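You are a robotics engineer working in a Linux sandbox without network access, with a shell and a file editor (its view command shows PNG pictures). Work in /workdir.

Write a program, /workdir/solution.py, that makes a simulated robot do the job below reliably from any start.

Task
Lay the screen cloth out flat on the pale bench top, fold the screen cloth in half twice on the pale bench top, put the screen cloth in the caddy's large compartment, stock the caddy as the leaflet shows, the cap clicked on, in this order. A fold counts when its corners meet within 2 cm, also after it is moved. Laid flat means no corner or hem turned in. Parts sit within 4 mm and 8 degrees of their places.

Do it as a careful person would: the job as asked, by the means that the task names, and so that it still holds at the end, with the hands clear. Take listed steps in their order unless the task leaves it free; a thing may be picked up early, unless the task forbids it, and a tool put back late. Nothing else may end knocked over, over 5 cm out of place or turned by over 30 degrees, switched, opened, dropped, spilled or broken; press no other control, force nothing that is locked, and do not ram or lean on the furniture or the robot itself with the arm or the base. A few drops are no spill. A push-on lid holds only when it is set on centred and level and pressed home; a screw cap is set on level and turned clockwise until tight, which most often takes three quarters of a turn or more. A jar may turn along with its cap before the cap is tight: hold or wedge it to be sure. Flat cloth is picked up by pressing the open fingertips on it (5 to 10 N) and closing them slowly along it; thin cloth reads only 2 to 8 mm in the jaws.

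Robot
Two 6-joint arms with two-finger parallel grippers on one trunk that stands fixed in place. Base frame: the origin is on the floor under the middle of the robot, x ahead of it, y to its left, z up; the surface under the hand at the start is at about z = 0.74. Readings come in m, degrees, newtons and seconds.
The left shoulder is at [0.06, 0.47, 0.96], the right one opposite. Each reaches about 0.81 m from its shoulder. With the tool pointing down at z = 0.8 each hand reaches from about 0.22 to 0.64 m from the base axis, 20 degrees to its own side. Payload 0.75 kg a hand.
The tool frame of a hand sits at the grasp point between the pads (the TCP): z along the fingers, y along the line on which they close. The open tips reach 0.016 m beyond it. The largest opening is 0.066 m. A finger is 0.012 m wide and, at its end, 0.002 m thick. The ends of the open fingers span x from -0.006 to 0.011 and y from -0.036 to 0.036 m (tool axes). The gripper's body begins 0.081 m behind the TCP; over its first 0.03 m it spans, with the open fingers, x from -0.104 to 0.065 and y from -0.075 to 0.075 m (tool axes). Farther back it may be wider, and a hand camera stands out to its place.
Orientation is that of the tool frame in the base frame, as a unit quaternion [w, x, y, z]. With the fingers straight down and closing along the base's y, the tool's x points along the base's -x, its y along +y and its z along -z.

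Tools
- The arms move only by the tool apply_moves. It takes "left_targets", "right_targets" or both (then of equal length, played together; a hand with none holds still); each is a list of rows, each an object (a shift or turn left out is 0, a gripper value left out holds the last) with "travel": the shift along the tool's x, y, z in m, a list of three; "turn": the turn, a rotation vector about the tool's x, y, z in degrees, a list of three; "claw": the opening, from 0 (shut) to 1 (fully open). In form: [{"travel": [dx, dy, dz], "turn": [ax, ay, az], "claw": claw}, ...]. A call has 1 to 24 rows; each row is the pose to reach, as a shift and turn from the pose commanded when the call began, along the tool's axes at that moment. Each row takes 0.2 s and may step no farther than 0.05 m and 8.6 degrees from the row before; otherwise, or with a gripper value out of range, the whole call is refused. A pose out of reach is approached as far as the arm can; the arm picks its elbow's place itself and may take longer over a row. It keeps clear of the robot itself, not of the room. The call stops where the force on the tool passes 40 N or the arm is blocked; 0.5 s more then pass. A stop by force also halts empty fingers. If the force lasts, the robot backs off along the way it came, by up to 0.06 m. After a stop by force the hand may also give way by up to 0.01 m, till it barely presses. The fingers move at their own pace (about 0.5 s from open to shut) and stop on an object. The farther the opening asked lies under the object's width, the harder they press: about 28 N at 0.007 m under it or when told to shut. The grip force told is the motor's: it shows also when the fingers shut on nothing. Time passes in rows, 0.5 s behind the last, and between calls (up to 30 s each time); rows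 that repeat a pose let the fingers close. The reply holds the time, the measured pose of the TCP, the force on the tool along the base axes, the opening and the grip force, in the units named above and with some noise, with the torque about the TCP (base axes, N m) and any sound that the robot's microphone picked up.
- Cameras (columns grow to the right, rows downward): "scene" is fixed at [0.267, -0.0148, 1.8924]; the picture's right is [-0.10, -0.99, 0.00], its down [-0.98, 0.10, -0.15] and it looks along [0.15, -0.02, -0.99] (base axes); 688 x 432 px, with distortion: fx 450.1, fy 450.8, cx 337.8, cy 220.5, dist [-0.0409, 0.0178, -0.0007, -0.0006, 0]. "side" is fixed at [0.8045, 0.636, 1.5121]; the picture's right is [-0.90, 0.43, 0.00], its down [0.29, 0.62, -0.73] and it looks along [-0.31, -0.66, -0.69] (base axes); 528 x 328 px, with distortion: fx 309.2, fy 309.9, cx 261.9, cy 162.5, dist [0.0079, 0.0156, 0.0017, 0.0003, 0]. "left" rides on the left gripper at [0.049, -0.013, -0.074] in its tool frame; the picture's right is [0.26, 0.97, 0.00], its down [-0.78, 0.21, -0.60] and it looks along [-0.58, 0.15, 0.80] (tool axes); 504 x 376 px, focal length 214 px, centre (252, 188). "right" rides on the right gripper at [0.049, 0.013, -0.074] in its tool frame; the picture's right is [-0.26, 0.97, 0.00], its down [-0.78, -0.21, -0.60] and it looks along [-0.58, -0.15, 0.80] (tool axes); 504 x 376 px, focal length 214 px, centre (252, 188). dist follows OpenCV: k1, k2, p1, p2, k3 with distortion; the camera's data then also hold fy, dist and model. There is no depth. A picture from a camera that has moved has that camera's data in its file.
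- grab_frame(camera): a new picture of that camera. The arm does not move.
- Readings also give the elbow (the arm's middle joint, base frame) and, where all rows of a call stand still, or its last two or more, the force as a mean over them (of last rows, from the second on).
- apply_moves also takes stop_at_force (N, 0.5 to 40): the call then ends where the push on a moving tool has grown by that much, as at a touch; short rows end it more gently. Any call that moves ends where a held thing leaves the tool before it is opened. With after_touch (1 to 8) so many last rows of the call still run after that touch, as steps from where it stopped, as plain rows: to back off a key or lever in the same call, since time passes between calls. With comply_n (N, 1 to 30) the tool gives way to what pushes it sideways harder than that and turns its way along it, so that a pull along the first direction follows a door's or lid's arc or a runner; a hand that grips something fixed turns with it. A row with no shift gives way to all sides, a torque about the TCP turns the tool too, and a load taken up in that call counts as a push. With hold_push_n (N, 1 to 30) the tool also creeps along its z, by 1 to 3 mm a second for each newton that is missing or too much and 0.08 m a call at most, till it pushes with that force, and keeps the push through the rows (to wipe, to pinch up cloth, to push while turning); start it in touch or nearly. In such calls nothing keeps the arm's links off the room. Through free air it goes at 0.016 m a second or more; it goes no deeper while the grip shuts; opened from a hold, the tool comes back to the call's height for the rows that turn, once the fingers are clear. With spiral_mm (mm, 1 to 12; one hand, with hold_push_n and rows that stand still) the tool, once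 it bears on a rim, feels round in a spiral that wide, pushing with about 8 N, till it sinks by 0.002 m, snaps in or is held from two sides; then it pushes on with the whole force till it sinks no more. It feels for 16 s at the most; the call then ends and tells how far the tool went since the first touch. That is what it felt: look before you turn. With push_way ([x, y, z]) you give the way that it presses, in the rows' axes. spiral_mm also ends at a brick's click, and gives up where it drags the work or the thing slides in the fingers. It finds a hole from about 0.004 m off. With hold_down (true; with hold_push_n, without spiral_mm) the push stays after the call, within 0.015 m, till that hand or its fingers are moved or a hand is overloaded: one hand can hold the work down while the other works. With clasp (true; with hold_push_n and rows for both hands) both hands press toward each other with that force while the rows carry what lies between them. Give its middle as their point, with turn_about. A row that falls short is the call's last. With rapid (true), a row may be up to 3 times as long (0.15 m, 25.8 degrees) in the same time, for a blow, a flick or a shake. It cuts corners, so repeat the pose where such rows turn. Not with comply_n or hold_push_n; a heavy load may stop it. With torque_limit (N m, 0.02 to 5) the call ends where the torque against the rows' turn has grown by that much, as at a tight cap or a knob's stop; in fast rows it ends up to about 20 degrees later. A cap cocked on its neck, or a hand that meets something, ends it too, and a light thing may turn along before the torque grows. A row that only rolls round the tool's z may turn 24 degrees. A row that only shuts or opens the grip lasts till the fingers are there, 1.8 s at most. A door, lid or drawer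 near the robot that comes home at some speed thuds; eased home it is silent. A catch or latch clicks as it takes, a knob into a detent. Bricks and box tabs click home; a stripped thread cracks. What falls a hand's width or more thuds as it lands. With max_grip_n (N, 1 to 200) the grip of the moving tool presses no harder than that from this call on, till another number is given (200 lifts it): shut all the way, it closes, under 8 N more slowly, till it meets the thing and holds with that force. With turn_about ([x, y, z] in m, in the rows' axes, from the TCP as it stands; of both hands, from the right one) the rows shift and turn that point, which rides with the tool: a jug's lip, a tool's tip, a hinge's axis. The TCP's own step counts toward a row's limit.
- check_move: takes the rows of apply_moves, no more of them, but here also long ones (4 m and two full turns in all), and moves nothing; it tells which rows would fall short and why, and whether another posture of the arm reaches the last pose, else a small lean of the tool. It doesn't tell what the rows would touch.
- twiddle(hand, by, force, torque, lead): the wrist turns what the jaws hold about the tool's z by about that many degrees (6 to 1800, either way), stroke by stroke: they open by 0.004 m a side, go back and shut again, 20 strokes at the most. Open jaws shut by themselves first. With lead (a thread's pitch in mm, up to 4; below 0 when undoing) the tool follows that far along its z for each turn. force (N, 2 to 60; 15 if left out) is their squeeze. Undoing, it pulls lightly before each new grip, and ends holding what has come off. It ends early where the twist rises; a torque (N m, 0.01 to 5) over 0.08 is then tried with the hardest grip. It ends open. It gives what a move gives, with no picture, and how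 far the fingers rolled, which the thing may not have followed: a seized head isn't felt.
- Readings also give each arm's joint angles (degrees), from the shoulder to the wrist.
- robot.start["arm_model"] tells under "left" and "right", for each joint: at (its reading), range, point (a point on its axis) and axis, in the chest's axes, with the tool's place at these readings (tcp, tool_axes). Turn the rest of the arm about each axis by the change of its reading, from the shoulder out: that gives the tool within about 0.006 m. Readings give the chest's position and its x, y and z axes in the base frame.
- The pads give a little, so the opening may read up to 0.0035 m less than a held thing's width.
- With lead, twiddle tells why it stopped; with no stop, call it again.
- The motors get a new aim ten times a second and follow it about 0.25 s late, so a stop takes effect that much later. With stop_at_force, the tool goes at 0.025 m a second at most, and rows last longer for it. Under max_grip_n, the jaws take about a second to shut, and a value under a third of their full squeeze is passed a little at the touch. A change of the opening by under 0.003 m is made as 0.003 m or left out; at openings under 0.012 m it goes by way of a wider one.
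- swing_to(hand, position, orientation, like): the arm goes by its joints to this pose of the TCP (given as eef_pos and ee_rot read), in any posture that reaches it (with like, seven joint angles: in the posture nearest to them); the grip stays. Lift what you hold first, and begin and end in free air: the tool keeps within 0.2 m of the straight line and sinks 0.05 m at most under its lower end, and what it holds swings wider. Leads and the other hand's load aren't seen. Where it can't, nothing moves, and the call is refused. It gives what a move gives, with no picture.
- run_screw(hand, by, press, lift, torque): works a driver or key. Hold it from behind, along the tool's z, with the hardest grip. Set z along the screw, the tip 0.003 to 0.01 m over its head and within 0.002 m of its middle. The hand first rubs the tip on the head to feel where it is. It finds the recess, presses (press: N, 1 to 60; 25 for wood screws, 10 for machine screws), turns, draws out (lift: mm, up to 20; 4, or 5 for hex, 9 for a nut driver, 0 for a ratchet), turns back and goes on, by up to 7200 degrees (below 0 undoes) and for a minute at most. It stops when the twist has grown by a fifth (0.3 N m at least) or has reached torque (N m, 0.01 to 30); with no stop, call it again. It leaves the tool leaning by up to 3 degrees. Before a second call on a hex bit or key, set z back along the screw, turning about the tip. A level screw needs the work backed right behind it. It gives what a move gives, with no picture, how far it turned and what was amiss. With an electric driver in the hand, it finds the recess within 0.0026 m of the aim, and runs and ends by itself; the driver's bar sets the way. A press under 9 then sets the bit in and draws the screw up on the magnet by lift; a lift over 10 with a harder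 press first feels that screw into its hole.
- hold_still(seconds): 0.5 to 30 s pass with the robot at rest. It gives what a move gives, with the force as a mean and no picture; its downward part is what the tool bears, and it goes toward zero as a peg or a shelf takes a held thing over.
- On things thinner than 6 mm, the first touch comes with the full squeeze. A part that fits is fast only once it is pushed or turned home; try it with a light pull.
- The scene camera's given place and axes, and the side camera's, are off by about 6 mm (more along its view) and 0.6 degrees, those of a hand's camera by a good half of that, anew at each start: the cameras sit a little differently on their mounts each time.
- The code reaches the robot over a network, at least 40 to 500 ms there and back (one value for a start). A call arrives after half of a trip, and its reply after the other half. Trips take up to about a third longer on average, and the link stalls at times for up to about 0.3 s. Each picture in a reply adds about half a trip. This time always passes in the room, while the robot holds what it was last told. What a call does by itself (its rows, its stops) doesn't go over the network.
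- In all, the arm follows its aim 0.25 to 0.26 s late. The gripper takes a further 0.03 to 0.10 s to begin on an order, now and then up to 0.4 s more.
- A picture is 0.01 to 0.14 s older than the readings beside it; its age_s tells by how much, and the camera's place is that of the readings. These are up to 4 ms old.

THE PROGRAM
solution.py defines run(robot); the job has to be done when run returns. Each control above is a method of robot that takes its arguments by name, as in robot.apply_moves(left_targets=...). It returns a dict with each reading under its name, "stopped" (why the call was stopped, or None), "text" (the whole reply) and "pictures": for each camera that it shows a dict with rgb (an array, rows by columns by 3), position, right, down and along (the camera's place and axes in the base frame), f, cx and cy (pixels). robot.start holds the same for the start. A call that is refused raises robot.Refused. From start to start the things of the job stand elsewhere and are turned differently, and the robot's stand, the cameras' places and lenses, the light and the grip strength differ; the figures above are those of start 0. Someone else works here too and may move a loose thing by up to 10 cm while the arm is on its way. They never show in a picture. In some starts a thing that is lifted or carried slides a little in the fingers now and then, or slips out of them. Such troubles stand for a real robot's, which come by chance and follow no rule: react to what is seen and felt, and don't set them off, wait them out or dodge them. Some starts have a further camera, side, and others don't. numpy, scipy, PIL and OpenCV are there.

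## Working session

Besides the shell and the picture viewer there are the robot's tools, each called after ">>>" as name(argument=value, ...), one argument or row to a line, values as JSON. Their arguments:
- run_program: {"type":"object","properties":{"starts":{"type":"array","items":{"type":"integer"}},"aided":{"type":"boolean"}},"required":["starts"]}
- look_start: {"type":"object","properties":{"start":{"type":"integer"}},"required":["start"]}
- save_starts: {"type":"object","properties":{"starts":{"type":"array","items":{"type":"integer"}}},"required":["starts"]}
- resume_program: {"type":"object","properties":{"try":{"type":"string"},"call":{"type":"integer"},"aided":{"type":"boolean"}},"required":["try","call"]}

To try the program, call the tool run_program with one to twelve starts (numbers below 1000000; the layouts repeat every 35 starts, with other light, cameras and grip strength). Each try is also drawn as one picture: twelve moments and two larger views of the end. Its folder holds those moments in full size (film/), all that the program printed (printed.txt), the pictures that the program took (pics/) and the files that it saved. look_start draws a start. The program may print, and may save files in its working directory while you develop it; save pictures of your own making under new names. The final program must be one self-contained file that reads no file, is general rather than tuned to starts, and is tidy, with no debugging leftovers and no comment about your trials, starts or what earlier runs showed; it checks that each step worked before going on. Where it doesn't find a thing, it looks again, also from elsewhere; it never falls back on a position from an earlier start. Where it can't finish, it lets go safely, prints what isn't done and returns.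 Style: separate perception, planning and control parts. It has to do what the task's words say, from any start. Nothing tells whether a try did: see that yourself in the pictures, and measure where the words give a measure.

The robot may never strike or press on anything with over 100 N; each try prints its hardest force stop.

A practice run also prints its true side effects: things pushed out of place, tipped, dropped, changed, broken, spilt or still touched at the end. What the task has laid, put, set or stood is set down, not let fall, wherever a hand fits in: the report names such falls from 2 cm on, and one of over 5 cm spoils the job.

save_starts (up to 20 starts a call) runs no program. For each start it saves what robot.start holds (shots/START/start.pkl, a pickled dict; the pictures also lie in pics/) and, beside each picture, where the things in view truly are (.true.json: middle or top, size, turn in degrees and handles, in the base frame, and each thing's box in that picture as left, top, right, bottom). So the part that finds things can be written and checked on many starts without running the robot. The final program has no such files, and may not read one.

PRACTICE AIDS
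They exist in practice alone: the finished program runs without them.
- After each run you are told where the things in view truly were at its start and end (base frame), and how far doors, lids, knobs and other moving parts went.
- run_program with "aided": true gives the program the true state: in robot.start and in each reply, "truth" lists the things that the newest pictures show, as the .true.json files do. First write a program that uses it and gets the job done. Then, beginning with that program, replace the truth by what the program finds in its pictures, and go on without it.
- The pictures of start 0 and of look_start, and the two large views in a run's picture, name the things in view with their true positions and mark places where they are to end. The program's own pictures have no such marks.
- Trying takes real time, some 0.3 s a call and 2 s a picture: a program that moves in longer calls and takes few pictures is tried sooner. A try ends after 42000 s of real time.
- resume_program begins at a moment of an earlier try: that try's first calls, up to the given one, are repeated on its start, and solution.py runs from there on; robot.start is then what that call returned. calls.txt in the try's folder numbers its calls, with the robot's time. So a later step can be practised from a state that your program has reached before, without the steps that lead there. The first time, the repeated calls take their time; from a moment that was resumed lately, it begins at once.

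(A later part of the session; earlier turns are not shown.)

```bash
cd /workdir/dev; python3 build.py >/dev/null; cat > /tmp/r.py <<'EOF'
import sys; sys.path.insert(0,'/workdir/dev')
from fake import *
import pickle,glob
d=pickle.load(open(sorted(glob.glob('/workdir/shots/*/start.pkl'))[0],'rb'))
m=d['arm_model']['right']; print({k:(v if k=='range' else type(v).__name__) for k,v in m.items()})
E=ERR['right']
for name,x0,y0 in (('bench',0.40,-0.17),('bench',0.36,-0.12),('caddy',0.466,-0.49)):
  for dx,dy in ((-.05,-.05),(.05,-.05),(0,0),(-.05,.1),(.05,.1)):
    b=fake_bench(dx,dy); out=[]
    for way in (-90,-110,-130) if name=='bench' else (-90,):
      for tilt in (0,20):
        best=None
        for r in range(30,85,5):
            for h in (0.01,0.02,0.03,0.04,0.05,0.06):
                p=Pose.with_tip(np.array([x0+dx,y0+dy,BENCH_Z+h]),hand_axes(way+90,0)@rot_x(-r)@rot_y(-tilt*1.0))
                if p.axes[:2,2]@direction(way)>0: p=Pose.with_tip(p.tip,hand_axes(way+90,0)@rot_x(r)@rot_y(-tilt*1.0))
                if reach_left(E,p)>2 and clearance(arm_balls('right',p,0.03)[8*4:],b.solids()+[Solid(np.array([0.6+dx,0]),BENCH_Z,half=(0.35,1))])>0.004: best=(r,int(h*1000)); break
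        out.append('%d/%d:%s'%(way,tilt,best))
    print(name,dx,dy,*out)
print(hand_axes(0,0)@rot_y(-20)[:,2], (hand_axes(0,0)@rot_x(-30))[:,2])
EOF
python3 /tmp/r.py
```

```text
{'at': 'list', 'range': [[-175.0, 175.0], [-104.0, 70.0], [0.0, 0.0], [2.0, 178.0], [-175.0, 175.0], [-105.0, 126.0], [-175.0, 175.0]], 'point': 'list', 'axis': 'list', 'slides': 'list', 'tcp': 'list', 'tool_axes': 'list'}
bench -0.05 -0.05 -90/0:(80, 60) -90/20:None -110/0:(50, 50) -110/20:None -130/0:None -130/20:(35, 50)
bench 0.05 -0.05 -90/0:(80, 60) -90/20:(75, 60) -110/0:(80, 60) -110/20:None -130/0:(40, 40) -130/20:(35, 50)
bench 0 0 -90/0:(80, 60) -90/20:(40, 60) -110/0:(55, 60) -110/20:None -130/0:None -130/20:(40, 60)
bench -0.05 0.1 -90/0:(75, 50) -90/20:None -110/0:(40, 20) -110/20:(35, 20) -130/0:None -130/20:(50, 20)
bench 0.05 0.1 -90/0:(80, 60) -90/20:(45, 40) -110/0:(55, 40) -110/20:(30, 50) -130/0:(30, 10) -130/20:(50, 60)
bench -0.05 -0.05 -90/0:(80, 60) -90/20:None -110/0:(40, 60) -110/20:(30, 50) -130/0:None -130/20:(40, 50)
bench 0.05 -0.05 -90/0:(80, 60) -90/20:(40, 50) -110/0:(55, 50) -110/20:None -130/0:None -130/20:(40, 60)
bench 0 0 -90/0:(80, 60) -90/20:None -110/0:(45, 60) -110/20:None -130/0:None -130/20:(45, 40)
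bench -0.05 0.1 -90/0:(60, 60) -90/20:None -110/0:(30, 40) -110/20:(40, 20) -130/0:(30, 40) -130/20:(45, 60)
bench 0.05 0.1 -90/0:(80, 60) -90/20:None -110/0:(50, 40) -110/20:(35, 60) -130/0:(35, 60) -130/20:(55, 40)
caddy -0.05 -0.05 -90/0:(70, 50) -90/20:(75, 60)
caddy 0.05 -0.05 -90/0:(70, 50) -90/20:(75, 60)
caddy 0 0 -90/0:(70, 50) -90/20:(75, 60)
caddy -0.05 0.1 -90/0:(70, 50) -90/20:(75, 60)
caddy 0.05 0.1 -90/0:(70, 50) -90/20:(75, 60)
[ 0.34202014  0.         -0.93969262] [ 0.         0.5       -0.8660254]
```

```bash
cd /workdir/runs; sed -n '/f3 area/,/f5 area/p' 051_start7/log.txt | cut -c1-330; grep -h ironed 051_start{0,2,4}/log.txt | head -8 | cut -c1-200; sed -n '165,181p' 051_start7/calls.txt | cut -c1-150; ls 051_start7/film | head -20
```

```text
[158 t321] f3 area 0.852 sides [268.8, 252.2, 292.0, 277.3] bulge [28.2, 9.8, 16.8, 13.9] miss [17.6, 0.4, 0.6, 7.3] 
[158 t321] hems [(1.0, [505.5, -48.1]), (2.3, [251.0, -59.4]), (4.7, [389.4, 89.6]), (7.1, [367.2, -197.2])] best 1.1
[162 t334] pressed {'left': [-3.0, 3.0, 9.0], 'right': [-1.0, -1.0, 9.0]}
[163 t337] pinched {'left': ([464.3, 76.3], -80, 0.0, 0.0022, [1.2, -1.4, 0.8], 8), 'right': ([441.8, -179.3], 85, 0.0, 0.0022, [2.4, -1.9, 0.2], 9)}
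[166 t339] hold [0.0022, 0.0022]
[169 t344] taut 270.0 284.5 [0.0022, 0.0022]
[169 t344] hang corners [[407, 129, 1055], [386, 86, 854], [398, -192, 875], [401, -157, 1045]] gaps [207, 368, 286, 279, 309, 174] open 0.13 top 1.096 
[169 t344] site [497.0, -78.0] 0 cost 0.0
[172 t355] ironed {'left': (0.0448, [-28.7, -23.9, 0.7], [-10.0, 7.0, 5.0]), 'right': (0.0445, [-42.1, 1.9, -2.4], [-6.0, -4.0, 4.0])}
[172 t355] DID deep away gap 268 flap 36
[181 t368] f4 corners [[502, 80, 744], [276, 28, 756], [314, -259, 745], [527, -204, 741]] gaps [232, 388, 285, 290, 342, 220] open 0.83 top 0.768 
[181 t368] f4 area 0.816 sides [226.0, 282.8, 230.4, 290.8] bulge [9.7, 6.0, 5.3, 16.5] miss [3.2, 10.9, 0.6, 3.8] 
[185 t384] pulled {'left': ([302.9, 12.1], 0.0, [-21.9, 19.1], [7.9, -7.1, -0.3]), 'right': ([531.8, -187.6], 0.0, [21.9, -19.1], [-0.3, 7.1, -1.3])}
[188 t386] DID pull
[193 t394] f5 corners [[549, 76, 744], [261, 43, 757], [286, -246, 745], [543, -213, 741]] gaps [290, 416, 289, 290, 381, 259] open 0.98 top 0.757 
[193 t394] f5 area 0.975 sides [284.9, 285.0, 270.3, 288.8] bulge [9.8, 4.7, 4.2, 12.0] miss [7.3, 10.8, 0.6, 3.9] 
[152 t361] ironed {'left': (0.0448, [15.1, -1.7, -0.2], [6.0, -7.0, 6.0]), 'right': (0.0448, [10.3, 3.5, -1.9], [5.0, 3.0, 8.0])}
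[261 t634] ironed {'left': (0.0448, [-27.5, -21.4, 0.7], [4.0, -5.0, 9.0]), 'right': (0.0451, [-44.5, 1.0, -0.7], [-7.0, -3.0, 6.0])}
[319 t772] ironed {'left': (0.0445, [15.2, -2.0, -0.8], [7.0, -7.0, 6.0]), 'right': (0.0454, [10.0, 3.0, -2.4], [7.0, 3.0, 8.0])}
[387 t928] ironed {'left': (0.0442, [17.0, -2.0, 0.5], [7.0, -6.0, 7.0]), 'right': (0.0451, [11.4, 3.4, -1.9], [6.0, 2.0, 7.0])}
[410 t985] ironed {'left': (0.0442, [17.7, -2.9, 1.2], [7.0, -7.0, 7.0]), 'right': (0.0448, [10.9, 3.6, -0.3], [7.0, 3.0, 10.0])}
[435 t1054] ironed {'left': (0.0445, [15.8, -1.0, 0.8], [7.0, -6.0, 7.0]), 'right': (0.0448, [11.8, 2.7, -1.2], [7.0, 4.0, 8.0])}
[459 t1120] ironed {'left': (0.0442, [15.8, -1.7, 0.8], [7.0, -6.0, 7.0]), 'right': (0.0442, [12.8, 2.3, -1.0], [7.0, 4.0, 8.0])}
[521 t1285] ironed {'left': (0.0445, [15.3, -1.4, -1.1], [9.0, -6.0, 6.0]), 'right': (0.0448, [10.9, 2.5, -2.2], [7.0, 3.0, 7.0])}
165 338.6 s swing_to
166 339.4 s swing_to
167 342.2 s apply_moves
168 343.0 s apply_moves
169 343.8 s apply_moves
170 347.9 s apply_moves
171 351.0 s apply_moves
172 354.8 s apply_moves
173 356.0 s apply_moves
174 356.9 s swing_to
175 358.0 s swing_to
176 359.8 s apply_moves
177 361.6 s apply_moves
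178 364.9 s apply_moves
179 367.9 s apply_moves
180 368.0 s grab_frame
181 368.1 s grab_frame
00_0s.png
01_746s.png
02_1212s.png
03_1391s.png
04_1509s.png
05_1689s.png
06_1746s.png
07_1840s.png
08_1891s.png
09_1971s.png
10_2044s.png
11_2047s.png
```

```bash
cd /workdir/dev; cat > a27.py <<'EOF'
# per look: action and the state of each corner (depth inside outline / height)
from a23 import *
def history(d):
    act=''
    for l in open(d+'/log.txt'):
        m=re.match(r'\[(\d+) t(\d+)\] (.*)',l)
        if not m: continue
        r=m[3]
        if r.startswith('DID'):
            w=r.split(); act+={'shallow':'S','deep':'D','strip':'1','pull':'p','slide':'sl'}.get(w[1],w[1])+(w[2][0] if w[1] in('shallow','deep') else '')
        elif r.startswith('MISHAP'): act+='X'
        elif (k:=re.match(r'(f\d+) area',r)):
            yield act,glob.glob(d+'/c*_%s.pkl'%k[1])[0]; act=''
        elif r.startswith('STEP'): return
def cstate(f):
    b,V,d=loadc(f); C=np.array(d['truth']['screen cloth']['own_corners']); o=b.cloth
    if o.share<0.62: return '%.0f'%(100*o.share)
    order=[np.argmax((C[:,:2]-o.middle)@direction(a)) for a in (135,-135,45,-45)]
    dep=o.depth(C)*1000; z=(C[:,2]-.74)*1000
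    w=lambda i:('U%.0f'%dep[i] if z[i]<2.5 else 'O%.0f^%.0f'%(dep[i],z[i])) if dep[i]>6 else '^%.0f'%z[i] if z[i]>7.5 else '.'
    return '%.0f[%s %s|%s %s]'%(100*o.share,*map(w,order))
if __name__=='__main__':
  for run in sys.argv[1:]:
    for d in sorted(glob.glob('/workdir/runs/%s_start*'%run),key=lambda s:int(s.split('start')[1])):
        H=list(history(d)); out=[]
        for i,(a,f) in enumerate(H):
            lay=lambda a:'S' in a or 'D' in a or '1' in a
            if lay(a) or i==len(H)-1 or (lay(H[i+1][0]) and 'X' not in a and a): out.append((a if lay(a) else '..')+cstate(f))
        print(d.split('/')[-1],' '.join(out[:17]))
EOF
python3 a27.py 051 046
```

```text
051_start0 Sa77[U25 .|. U37] Dt80[U10 .|. .] ..98[U12 .|. .] Da76[. .|. .] ..91[. .|. .] Dt84[. .|. .] ..99[. .|. .]
051_start2 140 Sa55 St84[. .|. .] Dt57 ..88[. .|. .] Da72[. .|. .] ..93[. .|. .] Dt79[. .|. .] ..94[. .|. .] Da80[. .|. .] ..99[. .|. .] Dt88[. .|. .] ..94[. .|. .]
051_start3 134 St78[U36 .|. .] Da77[. .|. .] ..98[. .|. ^16]
051_start4 135 Sa43 St65[. .|O9^13 .] Dt48 Dt42 Sa54 Sa47 St49 Sa48 Sa45 St77[^8 O18^9|^18 .] Da78[. .|^19 .] ..98[. .|^19 .] Dt81[. O8^5|O7^18 .] ..96[. .|^16 .] Da78[. .|^15 .] ..99[. .|^15 .]
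051_start5 135 Sa45 St82[. .|. .] Dt80[. .|. ^8] ..98[. .|. ^8]
051_start6 136 Sa49 St93[. ^8|. .] Da78[. ^11|. .] ..96[. ^14|. .] Dt79[. ^8|. .] ..96[. ^12|. .]
051_start7 137 Sa47 St85[^11 ^11|. U15] Da82[^16 .|. U14] ..97[^16 .|. U11] Dt85[^13 ^8|. .] ..98[^19 .|. .] Da76[^18 .|. U10] ..98[^17 .|. U16] Dt90[^13 .|. .] ..98[^14 .|. .] Dt77[. .|. .] ..72[. ^9|. .] Dt70[. ^19|. .] ..98[^8 ^17|. .] Da81[^8 ^17|U16 .] ..98[. ^17|U13 .]
051_start12 137 Sa56 139 Sa43 126 Sa41 Sa41 Sa37 Sa36 St74[U14 ^11|^16 O29^4] Da71[. .|. U28] ..92[. .|^11 U24] Dt86[. .|^10 U22] ..93[. .|^10 U21]
051_start18 141 Sa45 St90[. ^11|^8 .] Da78[. .|. .] ..99[. .|. .]
051_start19 St89[. .|U12 .] Da80[. .|. .] ..98[. .|. .]
051_start21 134 Sa44 St73[. U8|U33 .] St68[. U9|U35 .] Sa89[. .|U37 .] Dt88[. .|. .] ..99[. .|. .] Dt88[. U10|. .] ..99[. .|. .] Dt81[. U10|. .] ..99[. .|. .] Da81[. .|. .] ..87[. .|. .] Dt80[. .|. .] ..93[. .|. .] Dt71[. .|. .] ..94[. .|. .]
051_start27 136 Sa45 St97[^9 .|. .] ..97[^9 .|. .]
046_start1 139 142 Sa38 St75[U8 .|U13 .] Da65[. .|^28 .] ..96[. .|. .]
046_start8 131 Sa50 Sa53 St83[^11 .|. .] Dt51 Da77[^15 .|. .] ..91[^17 .|. .] Dt69[^12 .|. .] ..98[^17 .|. .] Da78[^16 .|. .] ..97[^16 .|. .] Dt84[^10 .|. .] ..97[^11 .|. .]
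046_start9 139 Sa37 St86[^9 .|U32 .] Dt61 Dt60 Sa24 124 140 Sa63[^10 .|^10 U13] Dt80[. .|^16 ^12] ..99[. .|^14 ^13]
046_start10 136 145 Sa45 Sa50 St50 St95[. .|. .] Da79[. .|. .] ..95[^19 .|. .] Da74[^8 .|. .] ..100[^8 .|. .]
046_start11 142 138 134 Sa46 St41 Sa43 St45 St41 St73[. O40^12|. .] Da66[^10 .|^17 .] ..98[^20 .|. .]
046_start13 134 St46 Sa46 Sa47 St88[. .|. .] Da70[^8 .|^8 .] ..89[^9 .|. .] Dt70[. .|. .] ..100[^8 .|^8 .]
046_start15 127 Sa74[. .|. .] Dt71[. .|. .] ..91[^18 .|. .]
046_start16 139 Sa91[. .|. .] Da59 Dt89[. ^8|. .] ..90[. ^8|. .] Dt65[. .|. .] Da83[. .|. .] ..92[. .|. .] Dt73[. ^14|. .] ..84[. ^9|. .] Dt67[. ^9|. .] ..96[. ^10|. .] Dt38 136 St94[. .|. .] Dt75[. .|. .] ..96[. .|. .]
```

```bash
cd /workdir/runs; grep -E "f(10|16) (area|corners)" 051_start21/log.txt | cut -c1-200; grep -E "^\[(8[0-9]|10[0-9]|1[1-4][0-9]) .*pinched" 051_start5/log.txt | cut -c1-200;  grep -E "^\[(7[4-9][0-9]|8[0-4][0-9]) .*pinched" 051_start27/log.txt | cut -c1-200 | head -4; grep -E "^\[(18[5-9][0-9]|19[0-5][0-9]) .*pinched" 051_start2/log.txt | cut -c1-200 | head -8; cd ../dev; H=0.21 python3 z.py 4 '051_start5/c*_f2.pkl' '051_start27/c78?_f*.pkl' '051_start27/c79?_f*.pkl' '051_start2/c188?_f*.pkl' '051_start21/c*_f16.pkl' '051_start12/c*_f8.pkl' '051_start12/c*_f10.pkl' '051_start4/c*_f7.pkl' '051_start4/c*_f9.pkl'
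```

```text
[332 t740] f10 corners [[601, -258, 743], [571, 23, 741], [291, 11, 741], [312, -278, 741]] gaps [283, 410, 290, 280, 397, 290] open 0.99 top 0.749 
[332 t740] f10 area 0.991 sides [293.8, 292.2, 286.8, 280.5] bulge [13.8, 4.2, 3.4, 3.0] miss [12.2, 5.6, 5.4, 3.0] 
[425 t937] f16 corners [[592, -248, 743], [593, 35, 741], [313, 58, 741], [302, -236, 741]] gaps [283, 414, 290, 281, 398, 294] open 1.0 top 0.748 
[425 t937] f16 area 0.996 sides [291.6, 287.6, 291.8, 277.3] bulge [4.9, 3.3, 13.9, 4.1] miss [3.6, 4.3, 3.3, 16.1] 
[104 t224] pinched {'left': ([458.0, 206.9], -75, 0.0, 0.0, [0.2, -0.8, 1.1], 9)}
[116 t250] pinched {'left': ([469.8, 208.5], -75, 0.0, 0.0, [2.3, 2.7, 3.1], 6)}
[128 t277] pinched {'left': ([462.5, 206.7], -74, 0.0, 0.0, [3.4, 2.4, 2.2], 7)}
[140 t303] pinched {'left': ([452.6, 203.6], -75, 0.0, 0.0, [2.9, 1.9, 1.9], 6)}
[749 t1576] pinched {'left': ([557.6, 29.2], -73, 26.0, 0.0073, [5.5, -11.4, -2.1], 6), 'right': ([463.2, -173.0], 62, 0.0, 0.0, [-1.7, 2.1, 1.2], 8)}
[765 t1606] pinched {'left': ([566.2, 32.1], -76, 30.0, 0.0035, [5.4, -9.8, -1.8], 4), 'right': ([462.0, -164.3], 59, 0.0, 0.0, [-0.7, 3.1, 1.2], 9)}
[781 t1636] pinched {'left': ([573.6, 39.9], -63, 26.0, 0.0038, [6.2, -8.6, 0.1], 6), 'right': ([464.8, -153.1], 57, 0.0, 0.0, [-2.4, 4.3, 1.3], 9)}
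[797 t1670] pinched {'left': ([584.0, 45.0], -66, np.float64(40.0), 0.0038, [8.6, -11.9, -0.1], 7), 'right': ([465.8, -141.5], 54, 0.0, 0.0003, [-1.3, 3.2, 1.2], 10)}
[1861 t4430] pinched {'right': ([470.1, -195.3], -41, 0.0, 0.0, [1.2, -1.9, 2.5], 8)}
[1875 t4465] pinched {'right': ([483.3, -188.3], -47, 0.0, 0.0, [1.7, -1.1, 3.0], 7)}
[1889 t4501] pinched {'right': ([491.1, -182.8], -54, 0.0, 0.0017, [1.5, -1.2, 2.7], 10)}
[1902 t4534] pinched {'right': ([498.2, -178.8], 124, 0.0, 0.0, [1.7, -1.9, 2.8], 9)}
[1914 t4564] pinched {'right': ([510.3, -172.7], 121, 0.0, 0.0003, [1.3, -0.8, 2.9], 8)}
[1927 t4597] pinched {'right': ([523.6, -166.7], -55, 0.0, 0.0011, [1.4, -0.4, 2.5], 10)}
[1940 t4630] pinched {'right': ([535.3, -158.8], 116, 0.0, 0.0, [0.4, -1.2, 3.0], 8)}
[1952 t4660] pinched {'right': ([546.6, -152.2], 114, 0.0, 0.0, [2.7, -1.3, 2.8], 12)}
```

View /workdir/view/a.png

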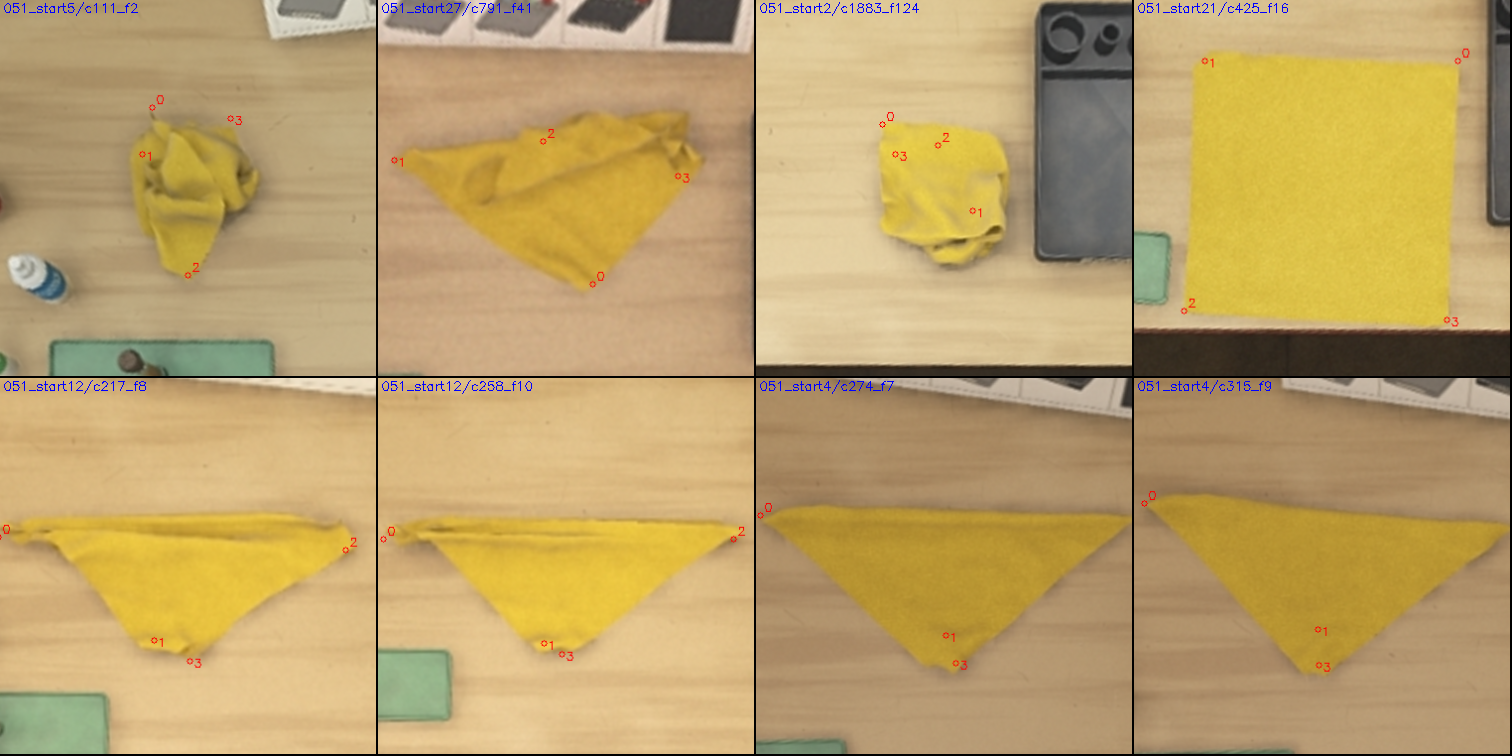

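```bash
cd /workdir/dev; cat > /tmp/o.py <<'EOF'
import sys; sys.path.insert(0,'/workdir/dev')
from a23 import *
from PIL import Image
ims=[]
for pat in ('051_start21/c*_f16.pkl','051_start21/c*_f10.pkl'):
    b,V,d=loadc(glob.glob('/workdir/runs/'+pat)[0]); m=b.cloth.middle; g=Grid(m-.19,m+.19,0.0008)
    im=np.clip(cv2.remap(V.rgb.astype(np.float32),g.pixels(V,CLOTH_Z),None,cv2.INTER_CUBIC),0,255).astype(np.uint8)
    cv2.polylines(im,[(g.index(b.cloth.points)[:,::-1]*16).astype(np.int32)],True,(0,0,255),1,cv2.LINE_AA,4); ims.append(im)
y=cloth_mask(V,g)[1]; ims.append(np.dstack([np.clip(y*400+60,0,255).astype(np.uint8)]*3))
Image.fromarray(np.hstack(ims)).save('/workdir/view/a.png')
EOF
python3 /tmp/o.py; sed -n '/^def tints/,/^def /p' ../src/20_percept_base.py; grep -n "^def " ../src/20_percept_base.py
```

```text
def tints(view):
    """Log colours relative to the bench top, which takes out the light's and the camera's cast."""
    if "tints" not in view.cache:
        view.cache["tints"] = log_colours(view.rgb, 0.8) - wood_colour(view)
    return view.cache["tints"]


def wood_mask(view):
7:def blur(image, sigma):
11:def disc(radius):
16:def grow(mask, radius):
20:def shrink(mask, radius):
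24:def blobs(mask, smallest=1):
31:def log_colours(rgb, sigma):
37:def wood_colour(view):
50:def tints(view):
57:def wood_mask(view):
63:def find_edges(image, pixels, normals, reach):
73:def normals_of(pixels, ahead):
```

View /workdir/view/a.png

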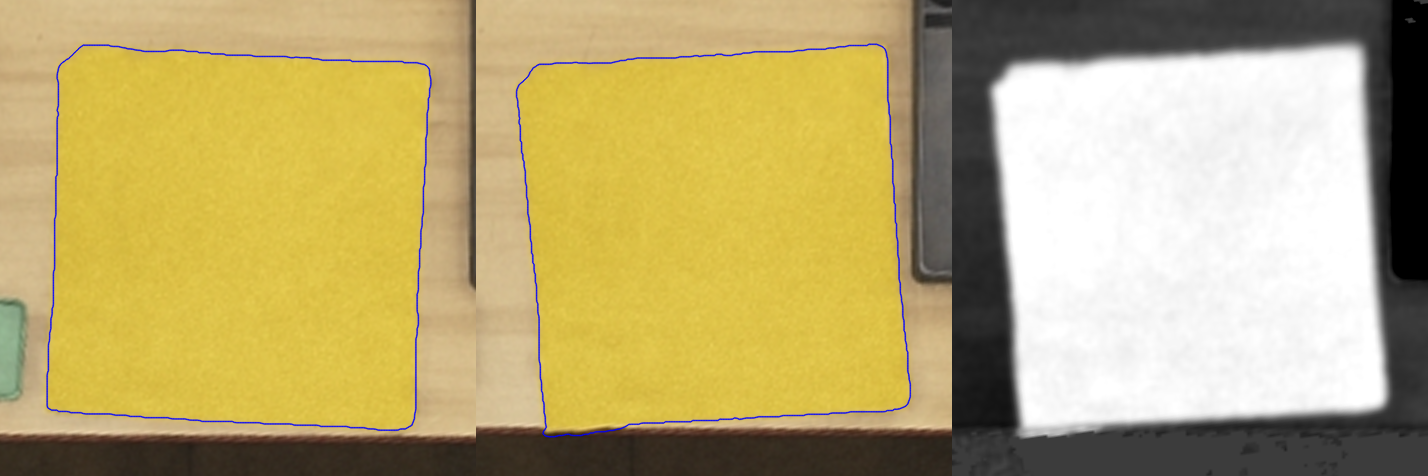

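```bash
cd /workdir/dev; H=0.21 python3 z.py 4 '051_start2/c*_f3.pkl' '051_start2/c*_f4.pkl' '051_start2/c*_f7.pkl' '051_start2/c*_f8.pkl' '051_start2/c*_f9.pkl' '051_start2/c*_f18.pkl' '051_start2/c*_f19.pkl' '051_start3/c*_f7.pkl'
```

```text
(no output)
```

View /workdir/view/a.png

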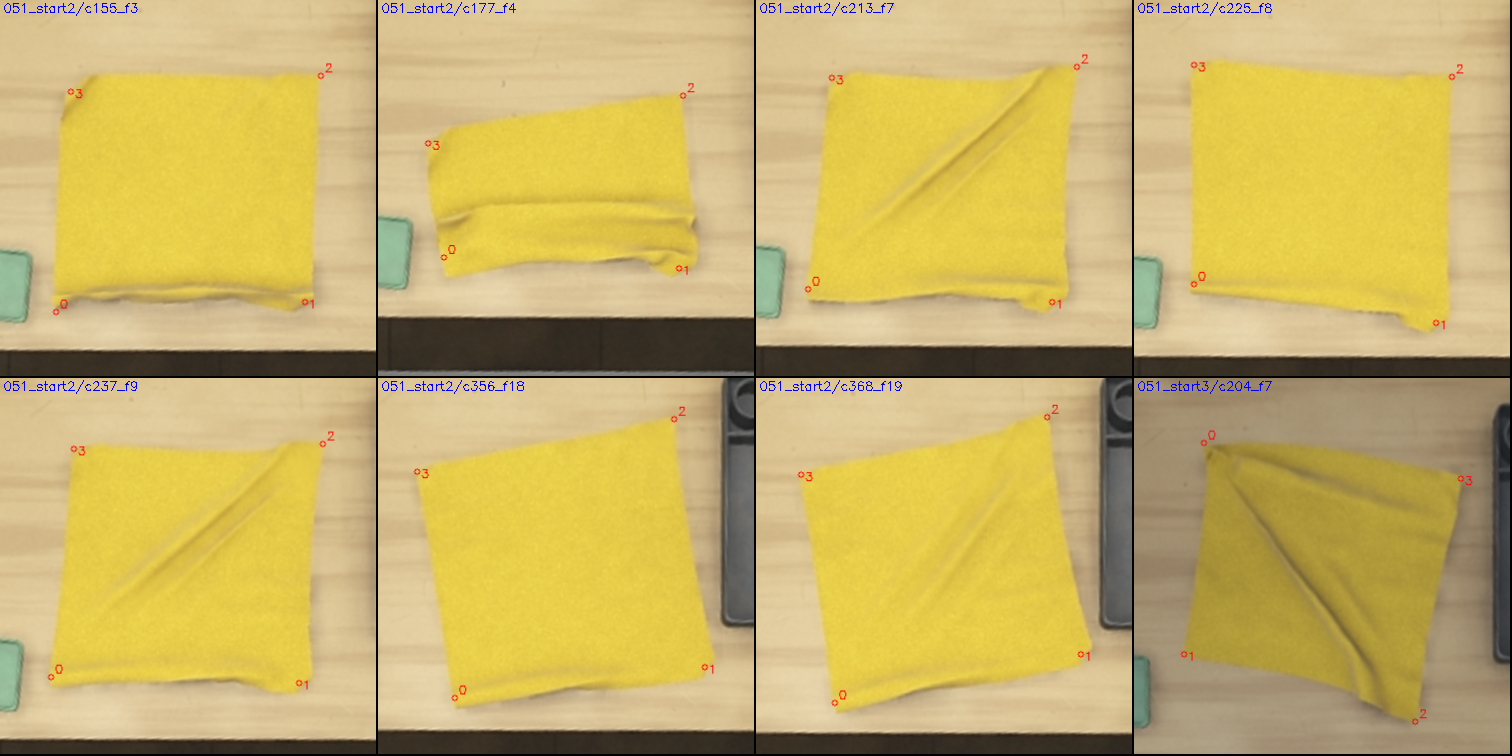

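```bash
cd /workdir/runs; grep -E "^\[(217|238|258|279) .*pairs" 051_start12/log.txt | cut -c1-260; grep -E "^\[(254|274|294|315) .*pairs" 051_start4/log.txt | cut -c1-260; grep -h pulled 051_start2/log.txt | sed -n '3,6p' | cut -c1-220; cat ../dev/ed.py; grep -n "^def " ../dev/eh.py; sed -n '/^def survey/,/^def /p' ../src/6*.py | head -20; sed -n '/^def find_edges/,/^def /p' ../src/20_percept_base.py
```

```text
[217 t460] pairs [(6.8, [556.0, 174.0], [539.7, -223.0]), (7.7, [556.0, 174.0], [413.3, -41.3]), (9.3, [539.7, -223.0], [413.3, -41.3])] best 6.9
[238 t501] pairs [(6.5, [515.9, 113.0], [503.0, -285.0])] best 6.6
[258 t540] pairs [(6.5, [506.9, -273.0], [504.8, 124.0])] best 6.6
[274 t605] pairs [(2.1, [563.0, -255.0], [391.5, -54.5]), (2.2, [562.7, 161.0], [391.5, -54.5]), (6.6, [563.0, -255.0], [562.7, 161.0])] best 2.2
[315 t711] pairs [(6.5, [565.5, -176.0], [590.8, 233.0]), (8.9, [565.5, -176.0], [401.0, 50.7]), (9.1, [590.8, 233.0], [401.0, 50.7])] best 6.6
[205 t481] pulled {'left': ([332.1, 12.5], 0.0, [-15.2, 18.8], [8.3, -8.7, -0.5]), 'right': ([536.2, -240.2], 0.0, [28.3, -35.0], [-3.1, 11.9, -0.2])}
[217 t509] pulled {'left': ([534.7, 2.4], 37.0, [33.9, 35.5], [-2.5, -17.0, 0.0]), 'right': ([317.6, -225.1], 0.0, [-18.3, -19.1], [6.8, 6.7, -1.9])}
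[229 t537] pulled {'left': ([338.7, 16.3], 0.0, [-6.1, 7.5], [7.5, -7.3, -1.0]), 'right': ([540.8, -233.3], 0.0, [34.6, -42.8], [-1.8, 9.4, -0.0])}
[241 t566] pulled {'left': ([559.1, -3.4], 30.0, [22.5, 22.1], [-2.9, -15.4, 0.1]), 'right': ([325.8, -232.4], 0.0, [-22.5, -22.1], [6.4, 6.1, -1.5])}
def sub(p,*pairs):
    p='/workdir/'+p; s=open(p).read()
    for a,b in pairs:
        assert s.count(a)==1,(p,a,s.count(a)); s=s.replace(a,b)
    open(p,'w').write(s)
1:def aim_cam(rig,side,target,frm):
7:def see(rig,tag,cams=('left','right')):
10:def shut(rig,s,opening,rows): rig.play({s:resting_rows(rig.arms[s].goal,rows+3)},{s:np.linspace(opening,0,rows+1)[1:]})
11:def go(rig,s,keys): follow(rig,{s:hand_path(rig.errors[s],filled_in(keys))})
12:def inch(rig,s,O,u,steps=(0.022,0.048,0.074),bias=0.0):
19:def book_lay(rig,s,g,end,yaw,hang,roll,floor=0.0,last=0.012,over=0.035):
22:def inspect(rig,tag,place,yaw):
def survey(rig, bench):
    """Look at the whole bench with the arms out of the way."""
    rig.stow(*SIDES)
    bench.update(rig.look("scene", 2))


def hand_views(rig, z=0.97):
def find_edges(image, pixels, normals, reach):
    """Where the image rises most along each normal, within reach pixels, and by how much a pixel."""
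    steps = np.arange(-reach - 0.5, reach + 0.6, 0.5)
    slope = np.gradient(sample(image, pixels[:, None] + steps[:, None] * normals[:, None]), 0.5, axis=1)
    best = slope[:, 1:-1].argmax(1) + 1
    before, peak, after = (slope[np.arange(len(pixels)), best + k] for k in (-1, 0, 1))
    offset = steps[best] + 0.25 * np.clip((before - after) / (before - 2 * peak + after - 1e-9), -2, 2)
    return pixels + offset[:, None] * normals, np.where((peak >= before) & (peak >= after), peak, 0.0)


def normals_of(pixels, ahead):
```

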